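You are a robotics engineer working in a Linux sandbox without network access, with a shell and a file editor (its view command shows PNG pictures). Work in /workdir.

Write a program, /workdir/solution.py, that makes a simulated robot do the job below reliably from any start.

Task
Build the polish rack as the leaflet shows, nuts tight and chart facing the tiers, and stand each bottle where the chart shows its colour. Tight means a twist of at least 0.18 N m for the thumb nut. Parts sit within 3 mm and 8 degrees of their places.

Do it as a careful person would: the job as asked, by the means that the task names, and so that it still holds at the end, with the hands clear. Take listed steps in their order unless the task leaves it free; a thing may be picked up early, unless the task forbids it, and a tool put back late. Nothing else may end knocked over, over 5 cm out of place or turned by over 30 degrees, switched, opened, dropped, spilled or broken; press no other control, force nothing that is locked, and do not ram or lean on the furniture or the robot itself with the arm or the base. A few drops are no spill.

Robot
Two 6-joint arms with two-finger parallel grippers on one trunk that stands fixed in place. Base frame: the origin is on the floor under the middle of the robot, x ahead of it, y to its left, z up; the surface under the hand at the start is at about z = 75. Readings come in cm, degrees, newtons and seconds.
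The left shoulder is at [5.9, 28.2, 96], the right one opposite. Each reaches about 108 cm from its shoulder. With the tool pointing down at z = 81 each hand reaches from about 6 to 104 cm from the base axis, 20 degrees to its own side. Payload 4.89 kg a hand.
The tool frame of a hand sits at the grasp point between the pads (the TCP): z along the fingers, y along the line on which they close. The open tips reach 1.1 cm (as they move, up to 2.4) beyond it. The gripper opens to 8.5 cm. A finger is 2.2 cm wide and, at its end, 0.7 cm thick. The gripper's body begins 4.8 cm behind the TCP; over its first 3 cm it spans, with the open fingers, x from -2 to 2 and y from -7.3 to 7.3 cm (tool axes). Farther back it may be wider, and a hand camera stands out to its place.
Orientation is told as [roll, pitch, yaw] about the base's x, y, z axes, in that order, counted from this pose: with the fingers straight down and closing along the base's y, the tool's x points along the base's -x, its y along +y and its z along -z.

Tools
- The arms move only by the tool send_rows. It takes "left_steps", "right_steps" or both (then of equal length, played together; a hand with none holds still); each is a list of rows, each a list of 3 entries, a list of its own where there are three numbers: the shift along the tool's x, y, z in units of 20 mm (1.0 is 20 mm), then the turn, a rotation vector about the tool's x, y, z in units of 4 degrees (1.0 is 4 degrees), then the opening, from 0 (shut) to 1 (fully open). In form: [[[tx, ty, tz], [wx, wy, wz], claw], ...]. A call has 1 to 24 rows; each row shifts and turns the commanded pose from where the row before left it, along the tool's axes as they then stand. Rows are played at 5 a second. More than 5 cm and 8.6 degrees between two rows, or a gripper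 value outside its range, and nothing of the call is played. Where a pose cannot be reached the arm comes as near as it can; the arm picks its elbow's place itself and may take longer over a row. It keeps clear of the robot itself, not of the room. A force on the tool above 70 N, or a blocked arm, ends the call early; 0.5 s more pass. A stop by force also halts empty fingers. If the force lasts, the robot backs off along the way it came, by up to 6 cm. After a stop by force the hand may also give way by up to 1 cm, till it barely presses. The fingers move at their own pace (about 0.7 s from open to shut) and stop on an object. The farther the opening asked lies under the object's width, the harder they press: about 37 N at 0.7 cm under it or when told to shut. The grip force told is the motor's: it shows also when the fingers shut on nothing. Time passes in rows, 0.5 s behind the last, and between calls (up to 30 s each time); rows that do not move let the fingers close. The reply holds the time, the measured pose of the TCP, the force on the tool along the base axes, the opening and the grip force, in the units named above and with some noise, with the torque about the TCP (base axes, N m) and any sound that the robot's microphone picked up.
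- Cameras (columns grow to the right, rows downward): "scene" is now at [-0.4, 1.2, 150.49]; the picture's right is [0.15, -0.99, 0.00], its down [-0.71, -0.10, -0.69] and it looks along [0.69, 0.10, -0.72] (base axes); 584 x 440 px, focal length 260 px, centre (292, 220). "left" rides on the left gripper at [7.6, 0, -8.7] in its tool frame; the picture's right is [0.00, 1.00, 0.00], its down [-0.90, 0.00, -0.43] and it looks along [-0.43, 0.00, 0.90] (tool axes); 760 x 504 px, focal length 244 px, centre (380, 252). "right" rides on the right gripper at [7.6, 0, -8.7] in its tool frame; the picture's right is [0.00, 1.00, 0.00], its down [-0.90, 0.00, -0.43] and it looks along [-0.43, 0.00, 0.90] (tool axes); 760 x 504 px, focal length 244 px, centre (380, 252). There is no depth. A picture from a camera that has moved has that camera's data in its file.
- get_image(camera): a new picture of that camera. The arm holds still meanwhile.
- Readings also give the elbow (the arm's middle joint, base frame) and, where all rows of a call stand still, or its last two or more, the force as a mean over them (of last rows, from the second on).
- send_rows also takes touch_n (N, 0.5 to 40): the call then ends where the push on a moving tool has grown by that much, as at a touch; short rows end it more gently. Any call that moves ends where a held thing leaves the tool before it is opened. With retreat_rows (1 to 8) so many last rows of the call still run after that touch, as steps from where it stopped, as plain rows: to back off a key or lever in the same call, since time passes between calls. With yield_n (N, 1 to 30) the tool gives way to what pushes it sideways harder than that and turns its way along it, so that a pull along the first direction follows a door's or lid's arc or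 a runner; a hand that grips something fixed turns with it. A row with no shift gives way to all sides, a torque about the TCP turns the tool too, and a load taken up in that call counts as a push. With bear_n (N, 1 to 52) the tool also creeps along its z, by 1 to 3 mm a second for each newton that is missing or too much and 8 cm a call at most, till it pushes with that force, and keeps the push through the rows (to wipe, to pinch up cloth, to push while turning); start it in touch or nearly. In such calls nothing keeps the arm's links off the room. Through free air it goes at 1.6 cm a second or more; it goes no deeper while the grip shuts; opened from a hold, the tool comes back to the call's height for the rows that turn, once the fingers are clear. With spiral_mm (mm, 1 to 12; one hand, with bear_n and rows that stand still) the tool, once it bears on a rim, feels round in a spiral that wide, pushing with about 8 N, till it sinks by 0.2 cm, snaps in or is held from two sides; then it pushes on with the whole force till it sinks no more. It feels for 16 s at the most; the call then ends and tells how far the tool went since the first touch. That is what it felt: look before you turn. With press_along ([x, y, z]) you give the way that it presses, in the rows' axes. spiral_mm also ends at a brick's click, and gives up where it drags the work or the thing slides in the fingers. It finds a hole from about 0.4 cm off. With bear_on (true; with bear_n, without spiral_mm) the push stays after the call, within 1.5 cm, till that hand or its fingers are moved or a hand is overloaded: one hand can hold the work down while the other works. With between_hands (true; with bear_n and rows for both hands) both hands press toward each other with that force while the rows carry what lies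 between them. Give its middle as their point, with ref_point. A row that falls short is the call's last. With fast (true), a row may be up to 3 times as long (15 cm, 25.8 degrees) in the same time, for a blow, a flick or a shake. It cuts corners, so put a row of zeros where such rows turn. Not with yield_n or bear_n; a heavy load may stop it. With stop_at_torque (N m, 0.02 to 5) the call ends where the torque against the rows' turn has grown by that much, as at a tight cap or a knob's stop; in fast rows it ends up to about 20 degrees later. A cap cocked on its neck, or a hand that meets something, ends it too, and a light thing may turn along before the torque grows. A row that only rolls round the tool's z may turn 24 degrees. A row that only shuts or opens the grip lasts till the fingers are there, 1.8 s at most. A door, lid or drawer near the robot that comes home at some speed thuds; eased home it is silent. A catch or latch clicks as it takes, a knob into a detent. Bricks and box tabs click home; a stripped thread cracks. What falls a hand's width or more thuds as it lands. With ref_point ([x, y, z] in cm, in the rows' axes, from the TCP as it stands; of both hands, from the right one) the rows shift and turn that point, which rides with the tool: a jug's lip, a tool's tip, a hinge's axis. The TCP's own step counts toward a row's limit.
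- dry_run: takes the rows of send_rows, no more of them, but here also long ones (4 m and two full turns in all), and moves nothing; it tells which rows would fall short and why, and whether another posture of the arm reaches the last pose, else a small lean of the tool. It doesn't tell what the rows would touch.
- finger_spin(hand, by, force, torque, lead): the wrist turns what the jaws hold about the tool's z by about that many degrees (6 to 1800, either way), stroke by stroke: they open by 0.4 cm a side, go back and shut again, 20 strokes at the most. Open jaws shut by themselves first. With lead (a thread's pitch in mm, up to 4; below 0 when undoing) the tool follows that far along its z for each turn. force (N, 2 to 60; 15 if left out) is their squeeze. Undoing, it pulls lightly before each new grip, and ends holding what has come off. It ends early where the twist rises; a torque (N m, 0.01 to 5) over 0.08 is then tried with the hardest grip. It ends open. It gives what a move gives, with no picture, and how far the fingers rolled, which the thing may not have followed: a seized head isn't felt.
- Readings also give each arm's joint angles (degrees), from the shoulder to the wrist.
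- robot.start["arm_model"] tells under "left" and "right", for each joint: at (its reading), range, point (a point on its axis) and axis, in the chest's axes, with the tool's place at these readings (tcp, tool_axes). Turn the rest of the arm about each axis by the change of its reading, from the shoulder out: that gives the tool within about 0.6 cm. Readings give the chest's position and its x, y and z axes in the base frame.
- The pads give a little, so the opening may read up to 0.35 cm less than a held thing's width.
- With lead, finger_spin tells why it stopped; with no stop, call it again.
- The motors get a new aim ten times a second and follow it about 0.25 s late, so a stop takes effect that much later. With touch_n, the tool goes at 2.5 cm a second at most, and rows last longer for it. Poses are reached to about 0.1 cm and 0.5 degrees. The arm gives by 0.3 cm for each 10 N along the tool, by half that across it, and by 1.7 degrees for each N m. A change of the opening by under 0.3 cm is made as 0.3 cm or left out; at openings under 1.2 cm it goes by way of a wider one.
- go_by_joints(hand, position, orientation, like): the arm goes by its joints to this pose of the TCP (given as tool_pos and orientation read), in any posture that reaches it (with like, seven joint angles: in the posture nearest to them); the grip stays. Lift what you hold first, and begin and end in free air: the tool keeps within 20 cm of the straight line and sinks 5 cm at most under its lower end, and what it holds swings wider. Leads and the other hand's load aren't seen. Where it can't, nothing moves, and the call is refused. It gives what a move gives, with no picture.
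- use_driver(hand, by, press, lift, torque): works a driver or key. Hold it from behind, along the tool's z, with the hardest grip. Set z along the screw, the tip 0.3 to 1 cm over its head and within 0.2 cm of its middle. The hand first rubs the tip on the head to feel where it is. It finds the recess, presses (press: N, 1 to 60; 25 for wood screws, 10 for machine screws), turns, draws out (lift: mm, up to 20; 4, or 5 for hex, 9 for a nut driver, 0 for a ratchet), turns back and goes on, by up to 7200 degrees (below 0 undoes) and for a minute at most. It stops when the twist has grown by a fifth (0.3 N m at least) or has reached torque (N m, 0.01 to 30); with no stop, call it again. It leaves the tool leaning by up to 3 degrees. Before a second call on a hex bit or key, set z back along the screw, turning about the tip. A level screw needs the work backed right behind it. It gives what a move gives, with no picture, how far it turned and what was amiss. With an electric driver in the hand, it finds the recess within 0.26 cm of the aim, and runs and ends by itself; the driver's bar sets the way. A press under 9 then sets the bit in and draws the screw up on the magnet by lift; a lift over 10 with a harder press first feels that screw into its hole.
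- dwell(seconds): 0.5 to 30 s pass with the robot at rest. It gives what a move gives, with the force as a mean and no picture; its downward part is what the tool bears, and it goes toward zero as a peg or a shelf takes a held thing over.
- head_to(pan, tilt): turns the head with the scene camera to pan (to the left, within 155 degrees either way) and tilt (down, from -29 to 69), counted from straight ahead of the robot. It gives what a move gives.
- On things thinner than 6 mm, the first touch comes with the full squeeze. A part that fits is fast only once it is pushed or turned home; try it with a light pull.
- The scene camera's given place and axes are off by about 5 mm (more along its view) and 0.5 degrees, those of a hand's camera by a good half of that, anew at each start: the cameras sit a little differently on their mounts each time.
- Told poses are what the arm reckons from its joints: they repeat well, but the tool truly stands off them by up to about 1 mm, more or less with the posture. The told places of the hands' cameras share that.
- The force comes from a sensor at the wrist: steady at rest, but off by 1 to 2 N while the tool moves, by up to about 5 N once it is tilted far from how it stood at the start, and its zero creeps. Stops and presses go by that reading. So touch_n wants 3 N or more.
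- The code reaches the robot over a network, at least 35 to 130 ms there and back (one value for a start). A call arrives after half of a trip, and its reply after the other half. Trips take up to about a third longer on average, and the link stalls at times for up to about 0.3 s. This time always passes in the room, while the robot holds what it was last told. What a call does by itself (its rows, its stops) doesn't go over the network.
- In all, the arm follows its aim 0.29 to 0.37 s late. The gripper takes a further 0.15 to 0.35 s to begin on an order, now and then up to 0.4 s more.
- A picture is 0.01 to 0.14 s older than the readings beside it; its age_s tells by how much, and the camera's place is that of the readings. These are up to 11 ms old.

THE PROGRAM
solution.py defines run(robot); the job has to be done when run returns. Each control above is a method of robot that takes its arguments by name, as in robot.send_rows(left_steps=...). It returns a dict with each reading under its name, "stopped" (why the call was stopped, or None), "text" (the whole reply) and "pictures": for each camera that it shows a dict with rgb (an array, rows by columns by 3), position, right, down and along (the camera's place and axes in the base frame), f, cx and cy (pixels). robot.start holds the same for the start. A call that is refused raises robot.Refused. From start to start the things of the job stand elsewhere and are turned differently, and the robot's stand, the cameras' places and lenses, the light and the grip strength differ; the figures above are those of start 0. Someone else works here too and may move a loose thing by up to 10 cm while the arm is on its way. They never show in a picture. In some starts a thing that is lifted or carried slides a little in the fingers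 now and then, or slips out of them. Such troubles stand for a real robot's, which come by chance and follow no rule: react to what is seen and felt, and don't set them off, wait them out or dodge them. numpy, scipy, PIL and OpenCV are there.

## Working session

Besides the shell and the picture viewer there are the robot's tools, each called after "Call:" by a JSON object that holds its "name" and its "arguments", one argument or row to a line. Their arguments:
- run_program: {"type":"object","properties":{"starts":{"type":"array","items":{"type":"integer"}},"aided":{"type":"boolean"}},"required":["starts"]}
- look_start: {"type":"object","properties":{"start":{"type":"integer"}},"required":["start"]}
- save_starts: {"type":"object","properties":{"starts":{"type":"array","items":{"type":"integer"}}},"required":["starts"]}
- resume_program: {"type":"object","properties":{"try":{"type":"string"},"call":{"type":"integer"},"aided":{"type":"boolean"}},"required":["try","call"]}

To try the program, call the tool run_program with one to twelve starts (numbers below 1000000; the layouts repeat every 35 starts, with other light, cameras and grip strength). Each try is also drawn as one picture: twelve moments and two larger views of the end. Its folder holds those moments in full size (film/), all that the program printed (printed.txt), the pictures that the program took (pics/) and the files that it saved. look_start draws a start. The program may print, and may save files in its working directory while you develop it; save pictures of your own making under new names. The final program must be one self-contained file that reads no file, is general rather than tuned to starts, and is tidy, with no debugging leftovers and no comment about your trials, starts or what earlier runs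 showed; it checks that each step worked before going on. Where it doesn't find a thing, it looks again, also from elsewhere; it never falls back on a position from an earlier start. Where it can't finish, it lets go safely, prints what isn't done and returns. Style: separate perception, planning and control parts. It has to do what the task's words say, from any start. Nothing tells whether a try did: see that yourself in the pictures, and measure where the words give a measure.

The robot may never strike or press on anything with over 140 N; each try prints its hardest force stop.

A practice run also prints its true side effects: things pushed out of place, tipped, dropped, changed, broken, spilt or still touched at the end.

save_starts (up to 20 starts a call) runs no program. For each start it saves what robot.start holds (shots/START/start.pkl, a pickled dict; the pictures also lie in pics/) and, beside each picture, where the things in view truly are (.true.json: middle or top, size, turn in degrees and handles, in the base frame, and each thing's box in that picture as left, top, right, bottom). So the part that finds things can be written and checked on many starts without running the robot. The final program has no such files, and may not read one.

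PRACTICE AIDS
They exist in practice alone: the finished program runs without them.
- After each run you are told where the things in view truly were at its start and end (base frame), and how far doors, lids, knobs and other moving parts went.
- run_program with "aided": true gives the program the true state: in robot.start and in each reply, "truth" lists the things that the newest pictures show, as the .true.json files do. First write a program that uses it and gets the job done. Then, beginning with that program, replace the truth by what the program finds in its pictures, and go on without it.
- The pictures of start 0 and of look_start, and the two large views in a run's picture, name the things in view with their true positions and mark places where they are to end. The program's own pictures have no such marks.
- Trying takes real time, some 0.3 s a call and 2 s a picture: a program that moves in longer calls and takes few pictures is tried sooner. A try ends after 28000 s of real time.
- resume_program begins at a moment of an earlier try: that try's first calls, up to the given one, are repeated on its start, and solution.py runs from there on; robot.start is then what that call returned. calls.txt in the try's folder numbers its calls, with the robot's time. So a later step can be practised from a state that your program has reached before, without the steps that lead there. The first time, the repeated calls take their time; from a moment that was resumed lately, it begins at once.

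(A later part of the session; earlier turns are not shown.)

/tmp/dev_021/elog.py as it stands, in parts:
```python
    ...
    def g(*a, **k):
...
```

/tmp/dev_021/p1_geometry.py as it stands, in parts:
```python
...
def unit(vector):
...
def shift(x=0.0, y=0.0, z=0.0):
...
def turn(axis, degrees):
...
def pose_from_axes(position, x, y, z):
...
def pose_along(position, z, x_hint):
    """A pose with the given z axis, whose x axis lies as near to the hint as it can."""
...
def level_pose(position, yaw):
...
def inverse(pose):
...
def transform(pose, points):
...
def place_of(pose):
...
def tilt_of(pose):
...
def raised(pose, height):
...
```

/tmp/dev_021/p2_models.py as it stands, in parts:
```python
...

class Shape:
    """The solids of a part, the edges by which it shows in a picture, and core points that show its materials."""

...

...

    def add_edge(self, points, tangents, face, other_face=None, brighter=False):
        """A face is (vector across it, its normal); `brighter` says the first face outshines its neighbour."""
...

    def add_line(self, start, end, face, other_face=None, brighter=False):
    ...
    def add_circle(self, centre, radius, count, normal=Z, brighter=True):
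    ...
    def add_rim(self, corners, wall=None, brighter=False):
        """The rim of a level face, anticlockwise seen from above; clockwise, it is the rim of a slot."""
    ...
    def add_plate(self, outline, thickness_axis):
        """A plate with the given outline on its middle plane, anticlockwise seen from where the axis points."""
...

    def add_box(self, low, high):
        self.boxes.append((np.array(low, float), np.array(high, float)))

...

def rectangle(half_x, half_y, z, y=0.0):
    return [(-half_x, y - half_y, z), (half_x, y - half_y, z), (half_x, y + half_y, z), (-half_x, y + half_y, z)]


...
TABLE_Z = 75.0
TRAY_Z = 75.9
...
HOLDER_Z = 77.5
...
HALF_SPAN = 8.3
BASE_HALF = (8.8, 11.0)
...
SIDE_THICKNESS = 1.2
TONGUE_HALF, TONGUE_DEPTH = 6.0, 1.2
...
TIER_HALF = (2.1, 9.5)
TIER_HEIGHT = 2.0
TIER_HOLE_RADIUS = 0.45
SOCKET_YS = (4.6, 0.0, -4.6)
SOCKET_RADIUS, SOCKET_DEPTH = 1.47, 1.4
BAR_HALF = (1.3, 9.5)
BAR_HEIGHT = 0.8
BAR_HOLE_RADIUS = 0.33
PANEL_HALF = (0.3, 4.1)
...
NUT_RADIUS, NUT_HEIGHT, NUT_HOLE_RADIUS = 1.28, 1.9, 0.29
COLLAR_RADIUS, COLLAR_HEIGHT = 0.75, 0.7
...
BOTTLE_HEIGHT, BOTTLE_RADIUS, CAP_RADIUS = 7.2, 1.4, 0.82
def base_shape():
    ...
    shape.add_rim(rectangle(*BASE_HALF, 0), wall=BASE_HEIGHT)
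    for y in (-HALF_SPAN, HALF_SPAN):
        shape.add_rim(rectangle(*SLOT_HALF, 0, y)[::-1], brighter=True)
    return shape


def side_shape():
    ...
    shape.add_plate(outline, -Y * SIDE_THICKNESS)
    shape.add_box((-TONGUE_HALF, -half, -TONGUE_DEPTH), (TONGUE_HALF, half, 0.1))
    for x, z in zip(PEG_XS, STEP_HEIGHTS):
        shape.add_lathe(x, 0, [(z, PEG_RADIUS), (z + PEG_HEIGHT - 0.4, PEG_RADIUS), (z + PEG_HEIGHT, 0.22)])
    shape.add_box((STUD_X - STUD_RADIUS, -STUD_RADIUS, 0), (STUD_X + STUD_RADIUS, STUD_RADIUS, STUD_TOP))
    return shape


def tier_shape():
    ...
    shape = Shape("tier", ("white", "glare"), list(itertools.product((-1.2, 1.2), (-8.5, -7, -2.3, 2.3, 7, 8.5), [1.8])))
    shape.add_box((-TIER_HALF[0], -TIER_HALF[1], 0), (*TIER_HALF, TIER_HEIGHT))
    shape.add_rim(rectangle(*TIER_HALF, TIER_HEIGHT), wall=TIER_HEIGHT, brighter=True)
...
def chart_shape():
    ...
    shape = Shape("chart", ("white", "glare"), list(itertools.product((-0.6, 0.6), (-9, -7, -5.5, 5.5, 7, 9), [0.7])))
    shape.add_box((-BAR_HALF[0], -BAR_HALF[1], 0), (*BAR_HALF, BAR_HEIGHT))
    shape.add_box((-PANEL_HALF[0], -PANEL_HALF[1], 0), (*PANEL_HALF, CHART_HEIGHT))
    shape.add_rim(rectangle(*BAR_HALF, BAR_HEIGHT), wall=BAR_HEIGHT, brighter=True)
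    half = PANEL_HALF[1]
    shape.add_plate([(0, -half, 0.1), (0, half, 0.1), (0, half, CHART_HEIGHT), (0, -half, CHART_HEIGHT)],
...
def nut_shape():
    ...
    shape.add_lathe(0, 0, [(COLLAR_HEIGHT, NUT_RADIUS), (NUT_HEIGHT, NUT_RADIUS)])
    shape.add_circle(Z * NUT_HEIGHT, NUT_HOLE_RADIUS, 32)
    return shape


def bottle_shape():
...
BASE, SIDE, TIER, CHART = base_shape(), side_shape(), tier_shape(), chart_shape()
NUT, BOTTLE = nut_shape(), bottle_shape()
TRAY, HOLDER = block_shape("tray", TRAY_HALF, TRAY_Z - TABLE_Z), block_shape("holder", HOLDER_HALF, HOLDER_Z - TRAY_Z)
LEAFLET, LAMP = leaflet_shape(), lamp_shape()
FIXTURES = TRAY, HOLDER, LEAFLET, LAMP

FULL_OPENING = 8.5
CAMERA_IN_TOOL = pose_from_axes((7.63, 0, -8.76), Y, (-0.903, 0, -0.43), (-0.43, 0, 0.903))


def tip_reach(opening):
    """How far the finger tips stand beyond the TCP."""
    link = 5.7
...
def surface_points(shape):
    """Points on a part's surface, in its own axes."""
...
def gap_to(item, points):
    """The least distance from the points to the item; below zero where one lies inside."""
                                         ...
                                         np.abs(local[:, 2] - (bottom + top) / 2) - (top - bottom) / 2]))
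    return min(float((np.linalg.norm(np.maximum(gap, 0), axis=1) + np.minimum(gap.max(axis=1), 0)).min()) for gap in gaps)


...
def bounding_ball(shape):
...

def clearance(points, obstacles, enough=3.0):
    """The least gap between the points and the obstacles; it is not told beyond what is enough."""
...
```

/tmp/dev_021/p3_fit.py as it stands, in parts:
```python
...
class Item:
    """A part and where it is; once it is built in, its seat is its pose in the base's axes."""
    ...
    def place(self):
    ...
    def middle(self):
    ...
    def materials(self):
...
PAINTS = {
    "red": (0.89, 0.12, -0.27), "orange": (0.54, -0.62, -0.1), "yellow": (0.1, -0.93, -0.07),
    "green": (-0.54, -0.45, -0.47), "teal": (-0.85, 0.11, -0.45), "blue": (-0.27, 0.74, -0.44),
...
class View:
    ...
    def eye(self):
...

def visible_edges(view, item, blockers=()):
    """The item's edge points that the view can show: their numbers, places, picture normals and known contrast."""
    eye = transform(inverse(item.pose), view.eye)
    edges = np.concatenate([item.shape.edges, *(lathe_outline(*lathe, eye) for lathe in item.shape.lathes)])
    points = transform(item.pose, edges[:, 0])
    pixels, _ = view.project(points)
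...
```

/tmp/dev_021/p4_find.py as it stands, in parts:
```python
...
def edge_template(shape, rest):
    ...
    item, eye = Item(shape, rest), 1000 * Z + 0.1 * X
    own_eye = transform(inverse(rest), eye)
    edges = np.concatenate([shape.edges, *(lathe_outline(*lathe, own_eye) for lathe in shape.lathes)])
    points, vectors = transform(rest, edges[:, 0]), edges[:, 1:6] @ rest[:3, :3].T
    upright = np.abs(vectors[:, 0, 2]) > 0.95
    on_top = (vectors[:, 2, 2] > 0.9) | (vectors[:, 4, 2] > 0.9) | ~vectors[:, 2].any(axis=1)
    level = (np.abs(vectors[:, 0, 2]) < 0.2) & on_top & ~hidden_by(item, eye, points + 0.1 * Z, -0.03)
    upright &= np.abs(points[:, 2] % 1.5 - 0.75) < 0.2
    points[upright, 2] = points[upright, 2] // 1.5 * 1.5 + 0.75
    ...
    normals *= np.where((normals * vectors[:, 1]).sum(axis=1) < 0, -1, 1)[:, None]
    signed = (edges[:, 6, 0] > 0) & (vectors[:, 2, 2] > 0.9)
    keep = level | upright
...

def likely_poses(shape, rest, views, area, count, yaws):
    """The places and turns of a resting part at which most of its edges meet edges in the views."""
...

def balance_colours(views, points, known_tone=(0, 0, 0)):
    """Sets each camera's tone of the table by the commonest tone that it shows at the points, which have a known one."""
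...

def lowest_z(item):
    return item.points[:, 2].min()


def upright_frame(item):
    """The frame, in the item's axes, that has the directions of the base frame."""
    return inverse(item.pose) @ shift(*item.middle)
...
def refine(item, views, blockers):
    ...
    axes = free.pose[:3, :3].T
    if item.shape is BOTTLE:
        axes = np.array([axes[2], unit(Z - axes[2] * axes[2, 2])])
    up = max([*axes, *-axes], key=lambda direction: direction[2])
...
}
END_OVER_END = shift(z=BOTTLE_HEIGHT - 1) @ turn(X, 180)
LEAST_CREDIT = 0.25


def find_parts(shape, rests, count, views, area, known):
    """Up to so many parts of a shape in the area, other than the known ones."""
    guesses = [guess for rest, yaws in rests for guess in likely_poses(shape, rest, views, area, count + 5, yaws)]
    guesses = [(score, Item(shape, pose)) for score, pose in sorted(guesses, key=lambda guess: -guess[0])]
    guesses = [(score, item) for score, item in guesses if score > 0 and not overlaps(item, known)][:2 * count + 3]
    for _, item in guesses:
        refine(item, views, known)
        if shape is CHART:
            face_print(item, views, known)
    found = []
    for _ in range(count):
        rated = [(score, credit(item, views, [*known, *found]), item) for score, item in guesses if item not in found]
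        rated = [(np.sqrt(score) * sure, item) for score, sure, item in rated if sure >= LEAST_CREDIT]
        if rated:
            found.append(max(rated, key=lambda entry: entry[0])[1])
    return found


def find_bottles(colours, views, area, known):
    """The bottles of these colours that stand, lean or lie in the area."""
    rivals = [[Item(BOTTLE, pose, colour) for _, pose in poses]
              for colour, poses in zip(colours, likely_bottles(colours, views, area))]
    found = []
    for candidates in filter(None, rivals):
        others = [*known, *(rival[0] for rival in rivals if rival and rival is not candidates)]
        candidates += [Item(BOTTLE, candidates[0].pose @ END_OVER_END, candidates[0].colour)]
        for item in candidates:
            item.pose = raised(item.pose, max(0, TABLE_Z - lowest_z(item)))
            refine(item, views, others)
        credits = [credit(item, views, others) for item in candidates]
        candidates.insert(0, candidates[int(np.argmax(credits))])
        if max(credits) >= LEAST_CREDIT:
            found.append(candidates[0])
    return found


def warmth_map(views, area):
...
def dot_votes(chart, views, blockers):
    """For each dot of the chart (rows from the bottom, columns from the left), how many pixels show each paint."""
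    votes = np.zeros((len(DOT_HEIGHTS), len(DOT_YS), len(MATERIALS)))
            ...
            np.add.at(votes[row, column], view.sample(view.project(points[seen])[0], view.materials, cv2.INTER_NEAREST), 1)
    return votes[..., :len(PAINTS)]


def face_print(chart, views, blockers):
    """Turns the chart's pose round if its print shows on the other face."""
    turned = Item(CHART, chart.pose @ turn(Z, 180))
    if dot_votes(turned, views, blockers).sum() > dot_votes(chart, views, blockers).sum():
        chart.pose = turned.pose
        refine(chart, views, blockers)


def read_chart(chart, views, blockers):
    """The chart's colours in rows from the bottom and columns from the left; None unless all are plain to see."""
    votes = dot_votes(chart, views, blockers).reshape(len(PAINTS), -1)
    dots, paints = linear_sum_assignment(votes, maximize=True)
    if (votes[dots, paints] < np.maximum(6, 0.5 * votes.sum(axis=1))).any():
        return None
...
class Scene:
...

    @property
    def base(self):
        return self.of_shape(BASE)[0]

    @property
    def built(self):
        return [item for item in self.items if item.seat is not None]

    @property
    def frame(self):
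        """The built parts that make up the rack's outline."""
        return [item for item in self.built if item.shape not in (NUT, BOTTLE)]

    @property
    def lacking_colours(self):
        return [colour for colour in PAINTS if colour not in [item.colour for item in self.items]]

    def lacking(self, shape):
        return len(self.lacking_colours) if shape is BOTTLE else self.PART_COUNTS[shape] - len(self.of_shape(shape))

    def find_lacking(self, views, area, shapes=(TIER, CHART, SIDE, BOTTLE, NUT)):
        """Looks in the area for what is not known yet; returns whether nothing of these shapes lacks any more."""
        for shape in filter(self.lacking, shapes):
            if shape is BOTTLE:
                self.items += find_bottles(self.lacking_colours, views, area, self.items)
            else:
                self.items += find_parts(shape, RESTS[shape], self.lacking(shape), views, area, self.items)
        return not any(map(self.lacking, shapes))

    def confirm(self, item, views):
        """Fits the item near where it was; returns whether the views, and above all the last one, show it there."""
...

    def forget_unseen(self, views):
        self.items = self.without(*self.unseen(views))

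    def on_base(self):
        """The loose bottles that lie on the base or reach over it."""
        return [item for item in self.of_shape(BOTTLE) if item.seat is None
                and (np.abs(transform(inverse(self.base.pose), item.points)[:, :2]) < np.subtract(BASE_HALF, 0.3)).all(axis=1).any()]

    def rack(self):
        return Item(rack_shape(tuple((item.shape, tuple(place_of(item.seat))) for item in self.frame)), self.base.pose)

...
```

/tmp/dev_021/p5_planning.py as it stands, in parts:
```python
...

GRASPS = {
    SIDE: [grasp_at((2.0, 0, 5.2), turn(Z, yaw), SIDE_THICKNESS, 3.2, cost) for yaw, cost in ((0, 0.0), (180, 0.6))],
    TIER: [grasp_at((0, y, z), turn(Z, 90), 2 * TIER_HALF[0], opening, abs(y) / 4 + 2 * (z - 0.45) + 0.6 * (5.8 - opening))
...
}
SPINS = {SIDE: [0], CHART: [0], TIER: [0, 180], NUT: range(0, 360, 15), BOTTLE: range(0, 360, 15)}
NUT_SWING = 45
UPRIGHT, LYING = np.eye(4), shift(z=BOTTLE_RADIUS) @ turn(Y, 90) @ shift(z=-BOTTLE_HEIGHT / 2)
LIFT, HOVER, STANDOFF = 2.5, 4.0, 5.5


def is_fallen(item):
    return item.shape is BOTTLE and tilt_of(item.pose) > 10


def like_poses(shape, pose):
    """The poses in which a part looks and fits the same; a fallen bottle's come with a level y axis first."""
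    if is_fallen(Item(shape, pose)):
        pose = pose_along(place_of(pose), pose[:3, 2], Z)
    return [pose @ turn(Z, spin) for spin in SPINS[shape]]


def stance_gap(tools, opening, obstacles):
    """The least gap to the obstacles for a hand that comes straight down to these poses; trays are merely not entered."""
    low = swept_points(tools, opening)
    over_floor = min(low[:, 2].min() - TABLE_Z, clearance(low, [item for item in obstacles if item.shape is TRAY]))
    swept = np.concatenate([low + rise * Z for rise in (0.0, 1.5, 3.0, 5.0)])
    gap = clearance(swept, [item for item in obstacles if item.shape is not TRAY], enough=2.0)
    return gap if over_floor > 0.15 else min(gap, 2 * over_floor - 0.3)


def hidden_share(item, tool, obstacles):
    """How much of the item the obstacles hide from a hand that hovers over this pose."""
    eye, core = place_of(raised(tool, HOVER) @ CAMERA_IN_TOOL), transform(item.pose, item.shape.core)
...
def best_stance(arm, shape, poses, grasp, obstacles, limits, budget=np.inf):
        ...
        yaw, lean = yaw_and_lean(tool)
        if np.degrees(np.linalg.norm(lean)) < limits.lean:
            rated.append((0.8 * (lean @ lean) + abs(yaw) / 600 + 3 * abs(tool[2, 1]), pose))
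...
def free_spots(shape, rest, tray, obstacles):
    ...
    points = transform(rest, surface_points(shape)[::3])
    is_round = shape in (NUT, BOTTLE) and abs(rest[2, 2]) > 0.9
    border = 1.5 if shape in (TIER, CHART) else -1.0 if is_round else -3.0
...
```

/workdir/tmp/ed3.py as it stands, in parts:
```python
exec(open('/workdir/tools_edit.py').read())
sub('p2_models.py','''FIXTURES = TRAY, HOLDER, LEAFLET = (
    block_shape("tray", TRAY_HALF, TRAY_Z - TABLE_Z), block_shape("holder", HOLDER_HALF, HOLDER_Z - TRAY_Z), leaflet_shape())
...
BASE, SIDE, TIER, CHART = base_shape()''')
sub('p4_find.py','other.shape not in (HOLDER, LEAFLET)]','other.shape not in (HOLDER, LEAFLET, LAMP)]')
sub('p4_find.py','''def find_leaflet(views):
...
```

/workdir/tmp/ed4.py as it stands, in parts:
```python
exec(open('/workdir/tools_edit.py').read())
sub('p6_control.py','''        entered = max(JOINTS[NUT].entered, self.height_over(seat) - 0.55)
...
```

View /workdir/tmp/a.png

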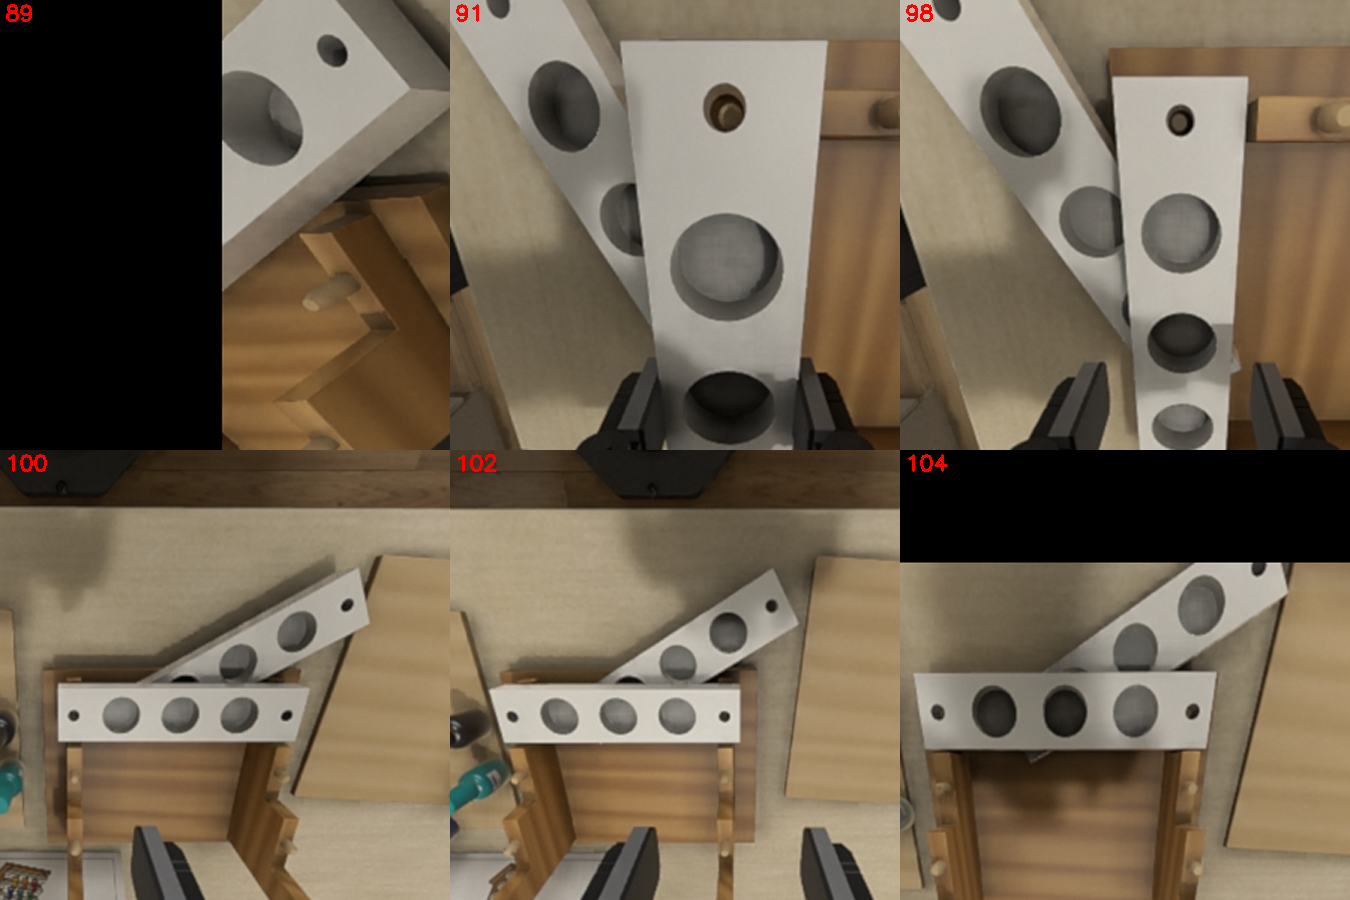

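```bash
cd /workdir && cp -r dev /tmp/dev_021b
cat > tmp/ed1.py <<'E'
exec(open('/workdir/tools_edit.py').read())
f='p2_models.py'
between(f,'class Shape:','    def add_edge(','''class Edges:
    """Points along the edges by which something shows in a picture."""

    SPACING = 0.3

    def __init__(self):
        self.edges = np.zeros((0, 7, 3))

''')
between(f,'    def add_box(self, low, high):','def rectangle(','''
class Shape(Edges):
    """The edges and solids of a part, and core points that show its materials.

    The edges of its underside count only where it has fallen over.
    """

    def __init__(self, name, materials=(), core=()):
        super().__init__()
        self.name = name
        self.materials = materials
        self.core = np.array(core, float)
        self.underside = Edges()
        self.boxes = []
        self.lathes = []
        self.sockets = []

    def add_box(self, low, high):
        self.boxes.append((np.array(low, float), np.array(high, float)))

    def add_lathe(self, x, y, profile):
        """An upright turned solid; the profile lists (height, radius)."""
        self.lathes.append((np.array([x, y, 0.0]), np.array(profile, float)))

    def add_holed_bar(self, half, height, hole_radius, count):
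        """A level bar with a hole near each end."""
        self.add_box((-half[0], -half[1], 0), (*half, height))
        self.add_rim(rectangle(*half, height), wall=height, brighter=True)
        self.underside.add_plate(rectangle(*half, height / 2), Z * height)
        for y in (-HALF_SPAN, HALF_SPAN):
            self.add_circle(np.array([0, y, height]), hole_radius, count)
            self.underside.add_circle(y * Y, hole_radius, count, normal=-Z)


''')
sub(f,'''    shape.add_box((-TONGUE_HALF, -half, -TONGUE_DEPTH), (TONGUE_HALF, half, 0.1))
''','''    shape.add_box((-TONGUE_HALF, -half, -TONGUE_DEPTH), (TONGUE_HALF, half, 0.1))
    for sign in (1, -1):
        shape.underside.add_line((-TONGUE_HALF, sign * half, -TONGUE_DEPTH), (TONGUE_HALF, sign * half, -TONGUE_DEPTH),
                                 (Z * TONGUE_DEPTH, sign * Y), (-sign * Y * SIDE_THICKNESS, -Z))
''')
between(f,'''    shape.add_box((-TIER_HALF[0], -TIER_HALF[1], 0)''','    return shape','''    shape.add_holed_bar(TIER_HALF, TIER_HEIGHT, TIER_HOLE_RADIUS, 24)
    for y in SOCKET_YS:
        shape.add_circle(np.array([0, y, TIER_HEIGHT]), SOCKET_RADIUS, 36)
        shape.sockets.append(np.array([0, y, TIER_HEIGHT - SOCKET_DEPTH]))
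''')
sub(f,'''    shape.add_box((-BAR_HALF[0], -BAR_HALF[1], 0), (*BAR_HALF, BAR_HEIGHT))
''','''    shape.add_holed_bar(BAR_HALF, BAR_HEIGHT, BAR_HOLE_RADIUS, 28)
''')
sub(f,'''    shape.add_rim(rectangle(*BAR_HALF, BAR_HEIGHT), wall=BAR_HEIGHT, brighter=True)
''','')
sub(f,'''    for y in (-HALF_SPAN, HALF_SPAN):
        shape.add_circle(np.array([0, y, BAR_HEIGHT]), BAR_HOLE_RADIUS, 28)
''','')
sub(f,'''    shape.add_circle(Z * NUT_HEIGHT, NUT_HOLE_RADIUS, 32)
''','''    shape.add_circle(Z * NUT_HEIGHT, NUT_HOLE_RADIUS, 32)
    for z, radius in ((0, NUT_HOLE_RADIUS), (0, COLLAR_RADIUS), (COLLAR_HEIGHT, NUT_RADIUS)):
        shape.underside.add_circle(z * Z, radius, 24, normal=-Z, brighter=False)
''')
sub(f,'''    return min(float((np.linalg.norm(np.maximum(gap, 0), axis=1) + np.minimum(gap.max(axis=1), 0)).min()) for gap in gaps)
''','''    least = np.min([np.linalg.norm(np.maximum(gap, 0), axis=1) + np.minimum(gap.max(axis=1), 0) for gap in gaps], axis=0)
    for floor in item.shape.sockets:
        offset = local - floor
        least = np.maximum(least, np.minimum(SOCKET_RADIUS - np.linalg.norm(offset[:, :2], axis=1), offset[:, 2]))
    return float(least.min())
''')
sub(f,'''def clearance(points, obstacles, enough=3.0):''','''def at_rest(shape, turned):
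    """The pose of a part, turned so, that has its lowest point at height zero and its middle over the origin."""
    x, y, _ = transform(turned, bounding_ball(shape)[0])
    return shift(-x, -y, -transform(turned, surface_points(shape))[:, 2].min()) @ turned


def clearance(points, obstacles, enough=3.0):''')
sub(f,'''FIXTURES = TRAY, HOLDER, LEAFLET, LAMP
''','''FIXTURES = TRAY, HOLDER, LEAFLET, LAMP
ROUND = NUT, BOTTLE

# The ways in which a part can lie when it has fallen over.
CHART_SLOPE = 95.5
FALLS = {SIDE: [turn(X, 90), turn(X, -90)], TIER: [turn(Y, 90), turn(Y, 180)],
         CHART: [turn(Y, CHART_SLOPE), turn(Y, -CHART_SLOPE)], NUT: [turn(Y, 90), turn(Y, 180)]}
''')
f='p3_fit.py'
sub(f,'''def visible_edges(view, item, blockers=()):''','''def edge_rows(item, eye):
    """All edges of the item for an eye that is given in the item's axes."""
    shape = item.shape
    underside = [shape.underside.edges] if tilt_of(item.pose) > 45 else []
    return np.concatenate([shape.edges, *underside, *(lathe_outline(*lathe, eye) for lathe in shape.lathes)])


def visible_edges(view, item, blockers=()):''')
sub(f,'''    edges = np.concatenate([item.shape.edges, *(lathe_outline(*lathe, eye) for lathe in item.shape.lathes)])
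''','''    edges = edge_rows(item, eye)
''')
f='p4_find.py'
sub(f,'''    own_eye = transform(inverse(rest), eye)
    edges = np.concatenate([shape.edges, *(lathe_outline(*lathe, own_eye) for lathe in shape.lathes)])
''','''    edges = edge_rows(item, transform(inverse(rest), eye))
''')
E
python3 tmp/ed1.py && sed -n '/^class Edges/,/^def rectangle/p' dev/p2_models.py | sed -n '38,62p'; cat tmp/s2.py | head -40
```

```text
        outline = np.array(outline, float)
        half = np.array(thickness_axis) / 2
        normal = unit(half)
        for before, start, end in zip(np.roll(outline, 1, axis=0), outline, np.roll(outline, -1, axis=0)):
            inward = np.cross(normal, unit(end - start))
            for sign in (1, -1):
                self.add_line(start + sign * half, end + sign * half, (inward * 1.5, sign * normal), (-2 * sign * half, -inward))
            self.add_line(start - half, start + half, (end - start, -inward),
                          (before - start, -np.cross(normal, unit(start - before))))


class Shape(Edges):
    """The edges and solids of a part, and core points that show its materials.

    The edges of its underside count only where it has fallen over.
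    """

    def __init__(self, name, materials=(), core=()):
        super().__init__()
        self.name = name
        self.materials = materials
        self.core = np.array(core, float)
        self.underside = Edges()
        self.boxes = []
        self.lathes = []
# report of recorded surveys: s2.py run...
__name__='x'; exec(open('/workdir/tmp/s1.py').read())
for d in sys.argv[1:]:
    name=os.path.basename(d); R=Run(name); st=R.states[0]
    items=[Item(SH[a],p,c) for a,p,c,s in st['items']]
    report(name,items,[s[3] for s in st['steps']],f"call {st['call']}")
    if len(st['steps']): pickle.dump([(i.shape.name,i.pose,i.colour) for i in items if i.shape is not HOLDER],open(f"/workdir/tmp/scene{int(name.split('start')[1])%35}.pkl",'wb'))
```

```bash
cd /workdir && cat > tmp/ed2.py <<'E'
exec(open('/workdir/tools_edit.py').read())
f='p4_find.py'
sub(f,'''    on_top = (vectors[:, 2, 2] > 0.9) | (vectors[:, 4, 2] > 0.9) | ~vectors[:, 2].any(axis=1)
    level = (np.abs(vectors[:, 0, 2]) < 0.2) & on_top & ~hidden_by(item, eye, points + 0.1 * Z, -0.03)
''','''    on_top = (vectors[:, 2, 2] > 0.8) | (vectors[:, 4, 2] > 0.8) | ~vectors[:, 2].any(axis=1)
    level = (np.abs(vectors[:, 0, 2]) < 0.6) & on_top & ~hidden_by(item, eye, points + 0.1 * Z, -0.03)
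''')
sub(f,'''    signed = (edges[:, 6, 0] > 0) & (vectors[:, 2, 2] > 0.9)''','''    signed = (edges[:, 6, 0] > 0) & (vectors[:, 2, 2] > 0.8)''')
between(f,'def likely_poses(','def balance_colours(','''class Planes:
    """What the views show of edges and of a shape's materials on level planes over an area and a margin."""

    def __init__(self, shape, views, area):
        self.shape, self.area = shape, area
        self.margin = int(np.linalg.norm(surface_points(shape), axis=1).max() / area.step) + 2
        wide = area.grown(self.margin * area.step + 1e-6)
        self.edges = functools.cache(lambda z: np.moveaxis(edge_field(views, wide, z), -1, 0).copy())
        self.fill = functools.cache(lambda z: material_shares(views, wide.points(z), [shape.materials])[0])

    def windows(self, points):
        """For each point, given from a place in the area, its plane and the cells over which it then ranges."""
        cells = np.round(points[:, :2] / self.area.step).astype(int) + self.margin
        levels = np.round(points[:, 2] / (1.2 * self.area.step)) * 1.2 * self.area.step
        return [(z, np.s_[row:row + len(self.area.xs), column:column + len(self.area.ys)])
                for z, (row, column) in zip(levels.tolist(), cells.tolist())]

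    def likely_poses(self, rest, yaws, count):
        """The places and turns of a resting part at which most of its edges meet edges in the views."""
        area = self.area
        points, normals, signed, upright = (column[::round(area.step / 0.25)] for column in edge_template(self.shape, rest))
        inside = transform(rest, self.shape.core)
        best = np.full((len(area.xs), len(area.ys)), -1e9, np.float32)
        best_yaw = np.zeros(best.shape)
        for yaw in yaws:
            turned = turn(Z, yaw)
            angles = np.arctan2(normals[:, 1], normals[:, 0]) + np.radians(yaw)
            factors = np.column_stack([signed * np.cos(angles), signed * np.sin(angles),
                                       ~signed * np.cos(2 * angles), ~signed * np.sin(2 * angles), np.zeros(len(angles))])
            factors[upright] = 0, 0, 0, 0, 2
            score = np.zeros_like(best)
            for (z, window), weights in zip(self.windows(transform(turned, points)), factors.tolist()):
                for layer, weight in enumerate(weights):
                    if abs(weight) > 0.1:
                        cv2.scaleAdd(self.edges(z)[layer][window], weight, score, score)
            score *= (sum(self.fill(z)[window] for z, window in self.windows(transform(turned, inside))) / len(inside)) ** 2
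            best_yaw[score > best] = yaw
            best = np.maximum(best, score)
        peaks = np.argwhere(best == ndimage.maximum_filter(best, size=int(2.5 / area.step)))
        peaks = sorted(peaks, key=lambda peak: -best[tuple(peak)])[:count]
        return [(best[row, column] / len(points), level_pose((area.xs[row], area.ys[column], 0), best_yaw[row, column]) @ rest)
                for row, column in peaks]


''')
sub(f,'''    if item.shape is BOTTLE:
        axes = np.array([axes[2], unit(Z - axes[2] * axes[2, 2])])''','''    if item.shape in ROUND:
        axes = np.array([axes[2], unit(Z - axes[2] * axes[2, 2])])''')
sub(f,'''def lowest_z(item):
    return item.points[:, 2].min()
''','''def lowest_z(item):
    if item.shape in ROUND:
        up = item.pose[2, :3]
        return item.place[2] + min(z * up[2] - radius * np.hypot(*up[:2]) for _, profile in item.shape.lathes for z, radius in profile)
    return item.points[:, 2].min()
''')
between(f,'END_OVER_END =','def find_bottles(','''END_OVER_END = shift(z=BOTTLE_HEIGHT - 1) @ turn(X, 180)
LEAST_CREDIT, FAIR_CREDIT, GOOD_CREDIT = 0.25, 0.4, 0.65


def tumbled_rests(shape, area, known):
    """The rests of a part that may have been dropped; in a small area, also aslant and on top of the known parts."""
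    turns, heights = [np.eye(4), *FALLS[shape]], (TABLE_Z, TRAY_Z)
    if area.half.max() < 20:
        near = [item for item in known if item.shape not in FIXTURES and (np.abs(item.middle[:2] - area.centre) < 12).all()]
        heights = np.arange(TABLE_Z, max([HOLDER_Z, *(item.points[:, 2].max() for item in near if item.shape is not BOTTLE)]) + 1, 1.2)
        leans = [turn(axis, angle) for axis in (X, Y) for angle in (-28, -14, 14, 28)] * (shape is not NUT)
        turns += [lean @ turned for lean in leans for turned in turns]
    rests = []
    for turned in turns:
        yaws = [0] if shape is NUT and abs(turned[2, 2]) > 0.9 else range(0, 360, 15 if shape is NUT else 6)
        rests += [(raised(at_rest(shape, turned), z), yaws) for z in heights]
    return rests


def best_guesses(guesses, count, known):
    """The best of the scored items that are clear of the known ones, with no more than four at one place."""
    chosen = []
    for score, item in sorted(guesses, key=lambda guess: -guess[0]):
        rivals = sum(np.linalg.norm(item.middle - other.middle) < 3 for _, other in chosen)
        if score > 0 and len(chosen) < count and rivals < 4 and not overlaps(item, known):
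            chosen.append((score, item))
    return chosen


def find_parts(shape, rests, count, views, area, known, least_credit=LEAST_CREDIT):
    """Up to so many parts of a shape in the area, other than the known ones."""
    planes = Planes(shape, views, area)
    guesses = [(score, Item(shape, pose)) for rest, yaws in rests for score, pose in planes.likely_poses(rest, yaws, count + 5)]
    guesses = best_guesses(guesses, 2 * count + (3 if len(rests) < 3 else 12), known)
    for _, item in guesses:
        refine(item, views, known)
        if shape is CHART:
            face_print(item, views, known)
    found = []
    for _ in range(count):
        rated = [(score, credit(item, views, [*known, *found]), item) for score, item in guesses if item not in found]
        rated = [(np.sqrt(score) * sure, item) for score, sure, item in rated if sure >= least_credit]
        if rated:
            found.append(max(rated, key=lambda entry: entry[0])[1])
    return found


''')
between(f,'    def find_lacking(self','    def confirm(','''    @property
    def is_complete(self):
        return not any(map(self.lacking, (BOTTLE, *self.PART_COUNTS)))

    def find_lacking(self, views, area, shapes=(TIER, CHART, SIDE, BOTTLE, NUT), least_credit=LEAST_CREDIT):
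        """Looks in the area for what is not known yet, taking all parts but the bottles to stand upright."""
        for shape in filter(self.lacking, shapes):
            if shape is BOTTLE:
                self.items += find_bottles(self.lacking_colours, views, area, self.items)
            else:
                self.items += find_parts(shape, RESTS[shape], self.lacking(shape), views, area, self.items, least_credit)

    def find_tumbled(self, views, area):
        """Looks in the area for the parts that are not known yet, however they may lie."""
        for shape in filter(self.lacking, FALLS):
            grid = Area(area.centre, *area.half, step=0.25 if shape is NUT else 0.5)
            rests = tumbled_rests(shape, area, self.items)
            self.items += find_parts(shape, rests, self.lacking(shape), views, grid, self.items, FAIR_CREDIT)

    def update(self, views, area):
        """Forgets what has left its place and looks for all that lacks; returns whether all is known then."""
        self.track_rack(views)
        self.items = self.without(*self.unseen(views))
        self.find_lacking(views, area, least_credit=GOOD_CREDIT)
        self.find_tumbled(views, area)
        self.find_lacking(views, area, least_credit=FAIR_CREDIT)
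        return self.is_complete

''')
between(f,'    def forget_unseen(','    def rack(self','''    def on_base(self):
        """The loose parts that lie on the base or reach over it."""
        into_base, inner = inverse(self.base.pose), np.subtract(BASE_HALF, 0.3)
        return [item for item in self.items if item.seat is None and item.shape not in FIXTURES
                and (np.abs(transform(into_base, item.points)[:, :2]) < inner).all(axis=1).any()]

''')
sub(f,'''    """Turns the chart's pose round if its print shows on the other face."""
    turned = Item(CHART, chart.pose @ turn(Z, 180))
    if dot_votes(turned, views, blockers).sum() > dot_votes(chart, views, blockers).sum():
''','''    """Turns the chart's pose round if its print shows on the other face."""
    turned = Item(CHART, chart.pose @ turn(Z, 180))
    if dot_votes(turned, views, blockers).sum() > dot_votes(chart, views, blockers).sum() + 5:
''')
E
python3 tmp/ed2.py; cat tmp/s1.py
```

```text
# offline survey replay against truth: s1.py run...
exec(open('/workdir/tools_run.py').read())
names={BASE:'slotted rack base',TIER:'bottle tier',SIDE:'stepped side',CHART:'colour chart',BOTTLE:'gel polish bottle'}
def report(name,items,steps,secs=''):
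    n=int(name.split('start')[1]); T=truth_of(n%35); o=[]
    for i in items:
        if i.shape in names:
            t=min([t for t in T if t['name']==names[i.shape]],key=lambda t:np.linalg.norm(i.middle-t['centre']))
            e=np.linalg.norm(i.middle-t['centre']); dt=tilt_of(i.pose)-t['tilt']
            if e>0.3 or abs(dt)>3: o.append(f"{i} e={e:.2f} {tilt_of(i.pose):.0f}/{t['tilt']}")
        if i.shape is NUT and (abs(i.place[2]-75.9)>.01 or tilt_of(i.pose)>1): o.append(f'nut {i.place.round(1)} {tilt_of(i.pose):.0f}')
    S=Scene(); S.items=items
    print(name[4:],f'L{n%35}',secs,len(items),[(h.name,S.lacking(h)) for h in (TIER,CHART,SIDE,BOTTLE,NUT) if S.lacking(h)],[len(S.of_shape(h)) for h in FIXTURES],o,[s for s in steps if s]==['black','pink','purple','blue','teal','green','yellow','orange','red'],flush=True)
if __name__=='__main__':
  for name in sys.argv[1:]:
    t0=time.time(); j=replay_job(name)
    try: j.survey()
    except (Setback,Unfinished) as e: print(e)
    report(name,j.scene.items,[s.colour for s in j.steps],f'{time.time()-t0:.0f}s')
```

```bash
cd /workdir && cat > tmp/ed3.py <<'E'
exec(open('/workdir/tools_edit.py').read())
f='p4_find.py'
sub(f,'''how many pixels show each paint."""''','''how many pixels show each material."""''')
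between(f,'''    return votes[..., :len(PAINTS)]''','def read_chart(','''    return votes


def face_print(chart, views, blockers):
    """Turns the chart's pose round if its print shows on the other face, or this face shows blank."""
    def painted_share(item):
        votes = dot_votes(item, views, blockers)
        return (votes[..., :len(PAINTS)].sum() + 3) / (votes.sum() + 10)

    turned = Item(CHART, chart.pose @ turn(Z, 180))
    if painted_share(turned) > painted_share(chart):
        chart.pose = turned.pose
        refine(chart, views, blockers)


''')
sub(f,'''    votes = dot_votes(chart, views, blockers).reshape(len(PAINTS), -1)''','''    votes = dot_votes(chart, views, blockers)[..., :len(PAINTS)].reshape(len(PAINTS), -1)''')
f='p5_planning.py'
sub(f,'''GRASPS = {
''','''def turning_grasps(shape, point, first, second, width, opening, angles):
    """Grasps that bring a part from one way of lying into another; each is given by what then points up in its axes.

    The hand comes from between the two directions, by the angles from the first, with its tips at the point or as near
    to it as the floor allows.
    """
    closing, points = unit(np.cross(first, second)), surface_points(shape)
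    for angle, sign in itertools.product(angles, (1, -1)):
        back = turn(closing, angle)[:3, :3] @ first
        tips = np.array(point, float)
        for up in (first, second):
            tips += up * max(0, (points @ up).min() + 0.2 + 1.1 * np.linalg.norm(np.cross(back, up)) - tips @ up)
        turned = pose_from_axes((0, 0, 0), np.cross(sign * closing, back), sign * closing, back)
        grasp = grasp_at(tips, turned, width, opening, 3 + abs(angle - 45) / 40)
        ways = [shift(*rise * up) @ grasp.tool for up in (first, second) for rise in (0, 2, 4, 7) if back @ up > 0.3]
        if gap_to(Item(shape, np.eye(4)), swept_points(ways, opening)) > 0.1:
            yield grasp


GRASPS = {
''')
sub(f,'''SPINS = {SIDE''','''for sign, fall in zip((1, -1), FALLS[CHART]):
    GRASPS[SIDE] += turning_grasps(SIDE, (6.9, 0, 10.6), Z, sign * Y, 2.6, 4.2, (45, 55))
    GRASPS[SIDE] += turning_grasps(SIDE, (4.6, 0, 6.4), Z, sign * Y, 7.2, 8.4, (45, 55))
    GRASPS[TIER] += turning_grasps(TIER, (0, 5, 1), sign * Z, Y, 2 * TIER_HALF[0], 5.6, (35, 45))
    GRASPS[TIER] += turning_grasps(TIER, (0, 5, 1), sign * X, Y, TIER_HEIGHT, 3.6, (35, 45))
    GRASPS[CHART] += turning_grasps(CHART, (0, 0, 4.5), Z, fall[2, :3], 2 * PANEL_HALF[1], FULL_OPENING, (45, 58))
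    GRASPS[NUT] += turning_grasps(NUT, (-0.5, 0, 1.3 - 0.5 * sign), sign * Z, X, 2.65, 3.8, (32, 45, 60, 90))
SPINS = {SIDE''')
between(f,'UPRIGHT, LYING =','def stance_gap(','''LIFT, HOVER, STANDOFF = 2.5, 4.0, 5.5
# A part that cannot be stood upright in one go is first put down in this way.
UPRIGHT = np.eye(4)
HALFWAY = {shape: at_rest(shape, turn(axis, 90)) for shape, axis in ((BOTTLE, -Y), (NUT, -Y), (TIER, X))}


def is_fallen(item):
    return tilt_of(item.pose) > (10 if item.shape in ROUND else 35)


def like_poses(shape, pose):
    """The poses in which a part looks and fits the same; those of a fallen round one begin with a level y axis."""
    if shape in ROUND and 10 < tilt_of(pose) < 170:
        pose = pose_along(place_of(pose), pose[:3, 2], Z)
    return [pose @ turn(Z, spin) for spin in SPINS[shape]]


def backed_off(tool, height):
    """A hand's pose, raised in the plane between its fingers."""
    closing = tool[:3, 1]
    way = Z - closing * closing[2]
    return shift(*way * height / max(way[2], 0.5)) @ tool


''')
sub(f,'''    """The least gap to the obstacles for a hand that comes straight down to these poses; trays are merely not entered."""''','''    """The least gap to the obstacles for a hand that comes down to these poses; trays are merely not entered."""''')
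sub(f,'''    swept = np.concatenate([low + rise * Z for rise in (0.0, 1.5, 3.0, 5.0)])
''','''    swept = swept_points([backed_off(tool, height) for tool in tools for height in (0.0, 1.5, 3.0, 5.0)], opening)
''')
sub(f,'''    is_round = shape in (NUT, BOTTLE) and abs(rest[2, 2]) > 0.9''','''    is_round = shape in ROUND and abs(rest[2, 2]) > 0.9''')
sub(f,'''        if np.degrees(np.linalg.norm(lean)) < limits.lean:''','''        if np.degrees(np.linalg.norm(lean)) < limits.lean and abs(tool[2, 1]) < 0.65:''')
f='p4_find.py'
sub(f,'item.shape not in (NUT, BOTTLE)]','item.shape not in ROUND]')
E
python3 tmp/ed3.py; cat > tmp/z2.py <<'E'
exec(open('/workdir/devlib.py').read())
for s in (SIDE,TIER,CHART,NUT):
    print(s.name,[(round(g.width,1),(-g.tool[:3,2]).round(2).tolist(),int(g.tool[:3,0]@Z>0),transform(g.tool,(0,0,tip_reach(g.width))).round(2).tolist()) for g in GRASPS[s] if g.cost>=3])
print([at_rest(CHART,f).round(2) for f in FALLS[CHART]][0]); P=transform(at_rest(CHART,FALLS[CHART][0]),surface_points(CHART)); print(np.sort(P[:,2])[[0,10,16,17,20,24,25]].round(3))
E
python3 tmp/z2.py
```

```text
side [(2.6, [-0.0, 0.71, 0.71], 1, [6.9, 0.38, 10.6]), (2.6, [-0.0, 0.71, 0.71], 0, [6.9, 0.38, 10.6]), (2.6, [-0.0, 0.82, 0.57], 1, [6.9, 0.23, 10.6]), (2.6, [-0.0, 0.82, 0.57], 0, [6.9, 0.23, 10.6]), (7.2, [-0.0, 0.71, 0.71], 1, [4.6, 0.38, 6.4]), (7.2, [-0.0, 0.71, 0.71], 0, [4.6, 0.38, 6.4]), (7.2, [-0.0, 0.82, 0.57], 1, [4.6, 0.23, 6.4]), (7.2, [-0.0, 0.82, 0.57], 0, [4.6, 0.23, 6.4]), (2.6, [-0.0, -0.71, 0.71], 1, [6.9, -0.38, 10.6]), (2.6, [-0.0, -0.71, 0.71], 0, [6.9, -0.38, 10.6]), (2.6, [-0.0, -0.82, 0.57], 1, [6.9, -0.23, 10.6]), (2.6, [-0.0, -0.82, 0.57], 0, [6.9, -0.23, 10.6]), (7.2, [-0.0, -0.71, 0.71], 1, [4.6, -0.38, 6.4]), (7.2, [-0.0, -0.71, 0.71], 0, [4.6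, -0.38, 6.4]), (7.2, [-0.0, -0.82, 0.57], 1, [4.6, -0.23, 6.4]), (7.2, [-0.0, -0.82, 0.57], 0, [4.6, -0.23, 6.4])]
tier [(4.2, [-0.0, 0.57, 0.82], 1, [0.0, 5.0, 1.0]), (4.2, [-0.0, 0.57, 0.82], 0, [0.0, 5.0, 1.0]), (4.2, [-0.0, 0.71, 0.71], 1, [0.0, 5.0, 1.0]), (4.2, [-0.0, 0.71, 0.71], 0, [0.0, 5.0, 1.0]), (2.0, [0.82, 0.57, 0.0], 0, [0.0, 5.0, 1.0]), (2.0, [0.82, 0.57, -0.0], 0, [0.0, 5.0, 1.0]), (2.0, [0.71, 0.71, 0.0], 0, [0.0, 5.0, 1.0]), (2.0, [0.71, 0.71, -0.0], 0, [0.0, 5.0, 1.0]), (4.2, [-0.0, 0.57, -0.82], 0, [0.0, 5.0, 1.0]), (4.2, [-0.0, 0.57, -0.82], 1, [0.0, 5.0, 1.0]), (4.2, [-0.0, 0.71, -0.71], 0, [0.0, 5.0, 1.0]), (4.2, [-0.0, 0.71, -0.71], 1, [0.0, 5.0, 1.0]), (2.0, [-0.82, 0.57, -0.0], 0, [0.0, 5.0, 1.0]), (2.0, [-0.82, 0.57, 0.0], 0, [0.0, 5.0, 1.0]), (2.0, [-0.71, 0.71, -0.0], 0, [0.0, 5.0, 1.0]), (2.0, [-0.71, 0.71, 0.0], 0, [0.0, 5.0, 1.0])]
chart [(8.2, [-0.71, -0.0, 0.71], 1, [-0.11, 0.0, 4.49]), (8.2, [-0.71, -0.0, 0.71], 0, [-0.11, 0.0, 4.49]), (8.2, [-0.85, -0.0, 0.53], 1, [0.0, 0.0, 4.5]), (8.2, [-0.85, -0.0, 0.53], 0, [0.0, 0.0, 4.5]), (8.2, [0.71, -0.0, 0.71], 1, [0.11, 0.0, 4.49]), (8.2, [0.71, -0.0, 0.71], 0, [0.11, 0.0, 4.49]), (8.2, [0.85, -0.0, 0.53], 1, [0.0, 0.0, 4.5]), (8.2, [0.85, -0.0, 0.53], 0, [0.0, 0.0, 4.5])]
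nut [(2.6, [0.53, -0.0, 0.85], 1, [-0.15, 0.0, 0.8]), (2.6, [0.53, -0.0, 0.85], 0, [-0.15, 0.0, 0.8]), (2.6, [0.71, -0.0, 0.71], 1, [-0.3, 0.0, 0.98]), (2.6, [0.71, -0.0, 0.71], 0, [-0.3, 0.0, 0.98]), (2.6, [0.87, -0.0, 0.5], 1, [-0.5, 0.0, 1.15]), (2.6, [0.87, -0.0, 0.5], 0, [-0.5, 0.0, 1.15]), (2.6, [1.0, -0.0, 0.0], 1, [-0.5, 0.0, 1.3]), (2.6, [1.0, -0.0, 0.0], 0, [-0.5, 0.0, 1.3]), (2.6, [0.53, -0.0, -0.85], 0, [-0.15, 0.0, 1.12]), (2.6, [0.53, -0.0, -0.85], 1, [-0.15, 0.0, 1.12]), (2.6, [0.71, -0.0, -0.71], 0, [-0.3, 0.0, 0.92]), (2.6, [0.71, -0.0, -0.71], 1, [-0.3, 0.0, 0.92]), (2.6, [0.87, -0.0, -0.5], 0, [-0.5, 0.0, 0.75]), (2.6, [0.87, -0.0, -0.5], 1, [-0.5, 0.0, 0.75]), (2.6, [1.0, -0.0, -0.0], 0, [-0.5, 0.0, 0.6]), (2.6, [1.0, -0.0, -0.0], 1, [-0.5, 0.0, 0.6])]
[[-0.1   0.    1.   -5.23]
 [ 0.    1.    0.    0.  ]
 [-1.    0.   -0.1   1.37]
 [ 0.    0.    0.    1.  ]]
[0.    0.    0.    0.    0.    0.066 0.066]
```

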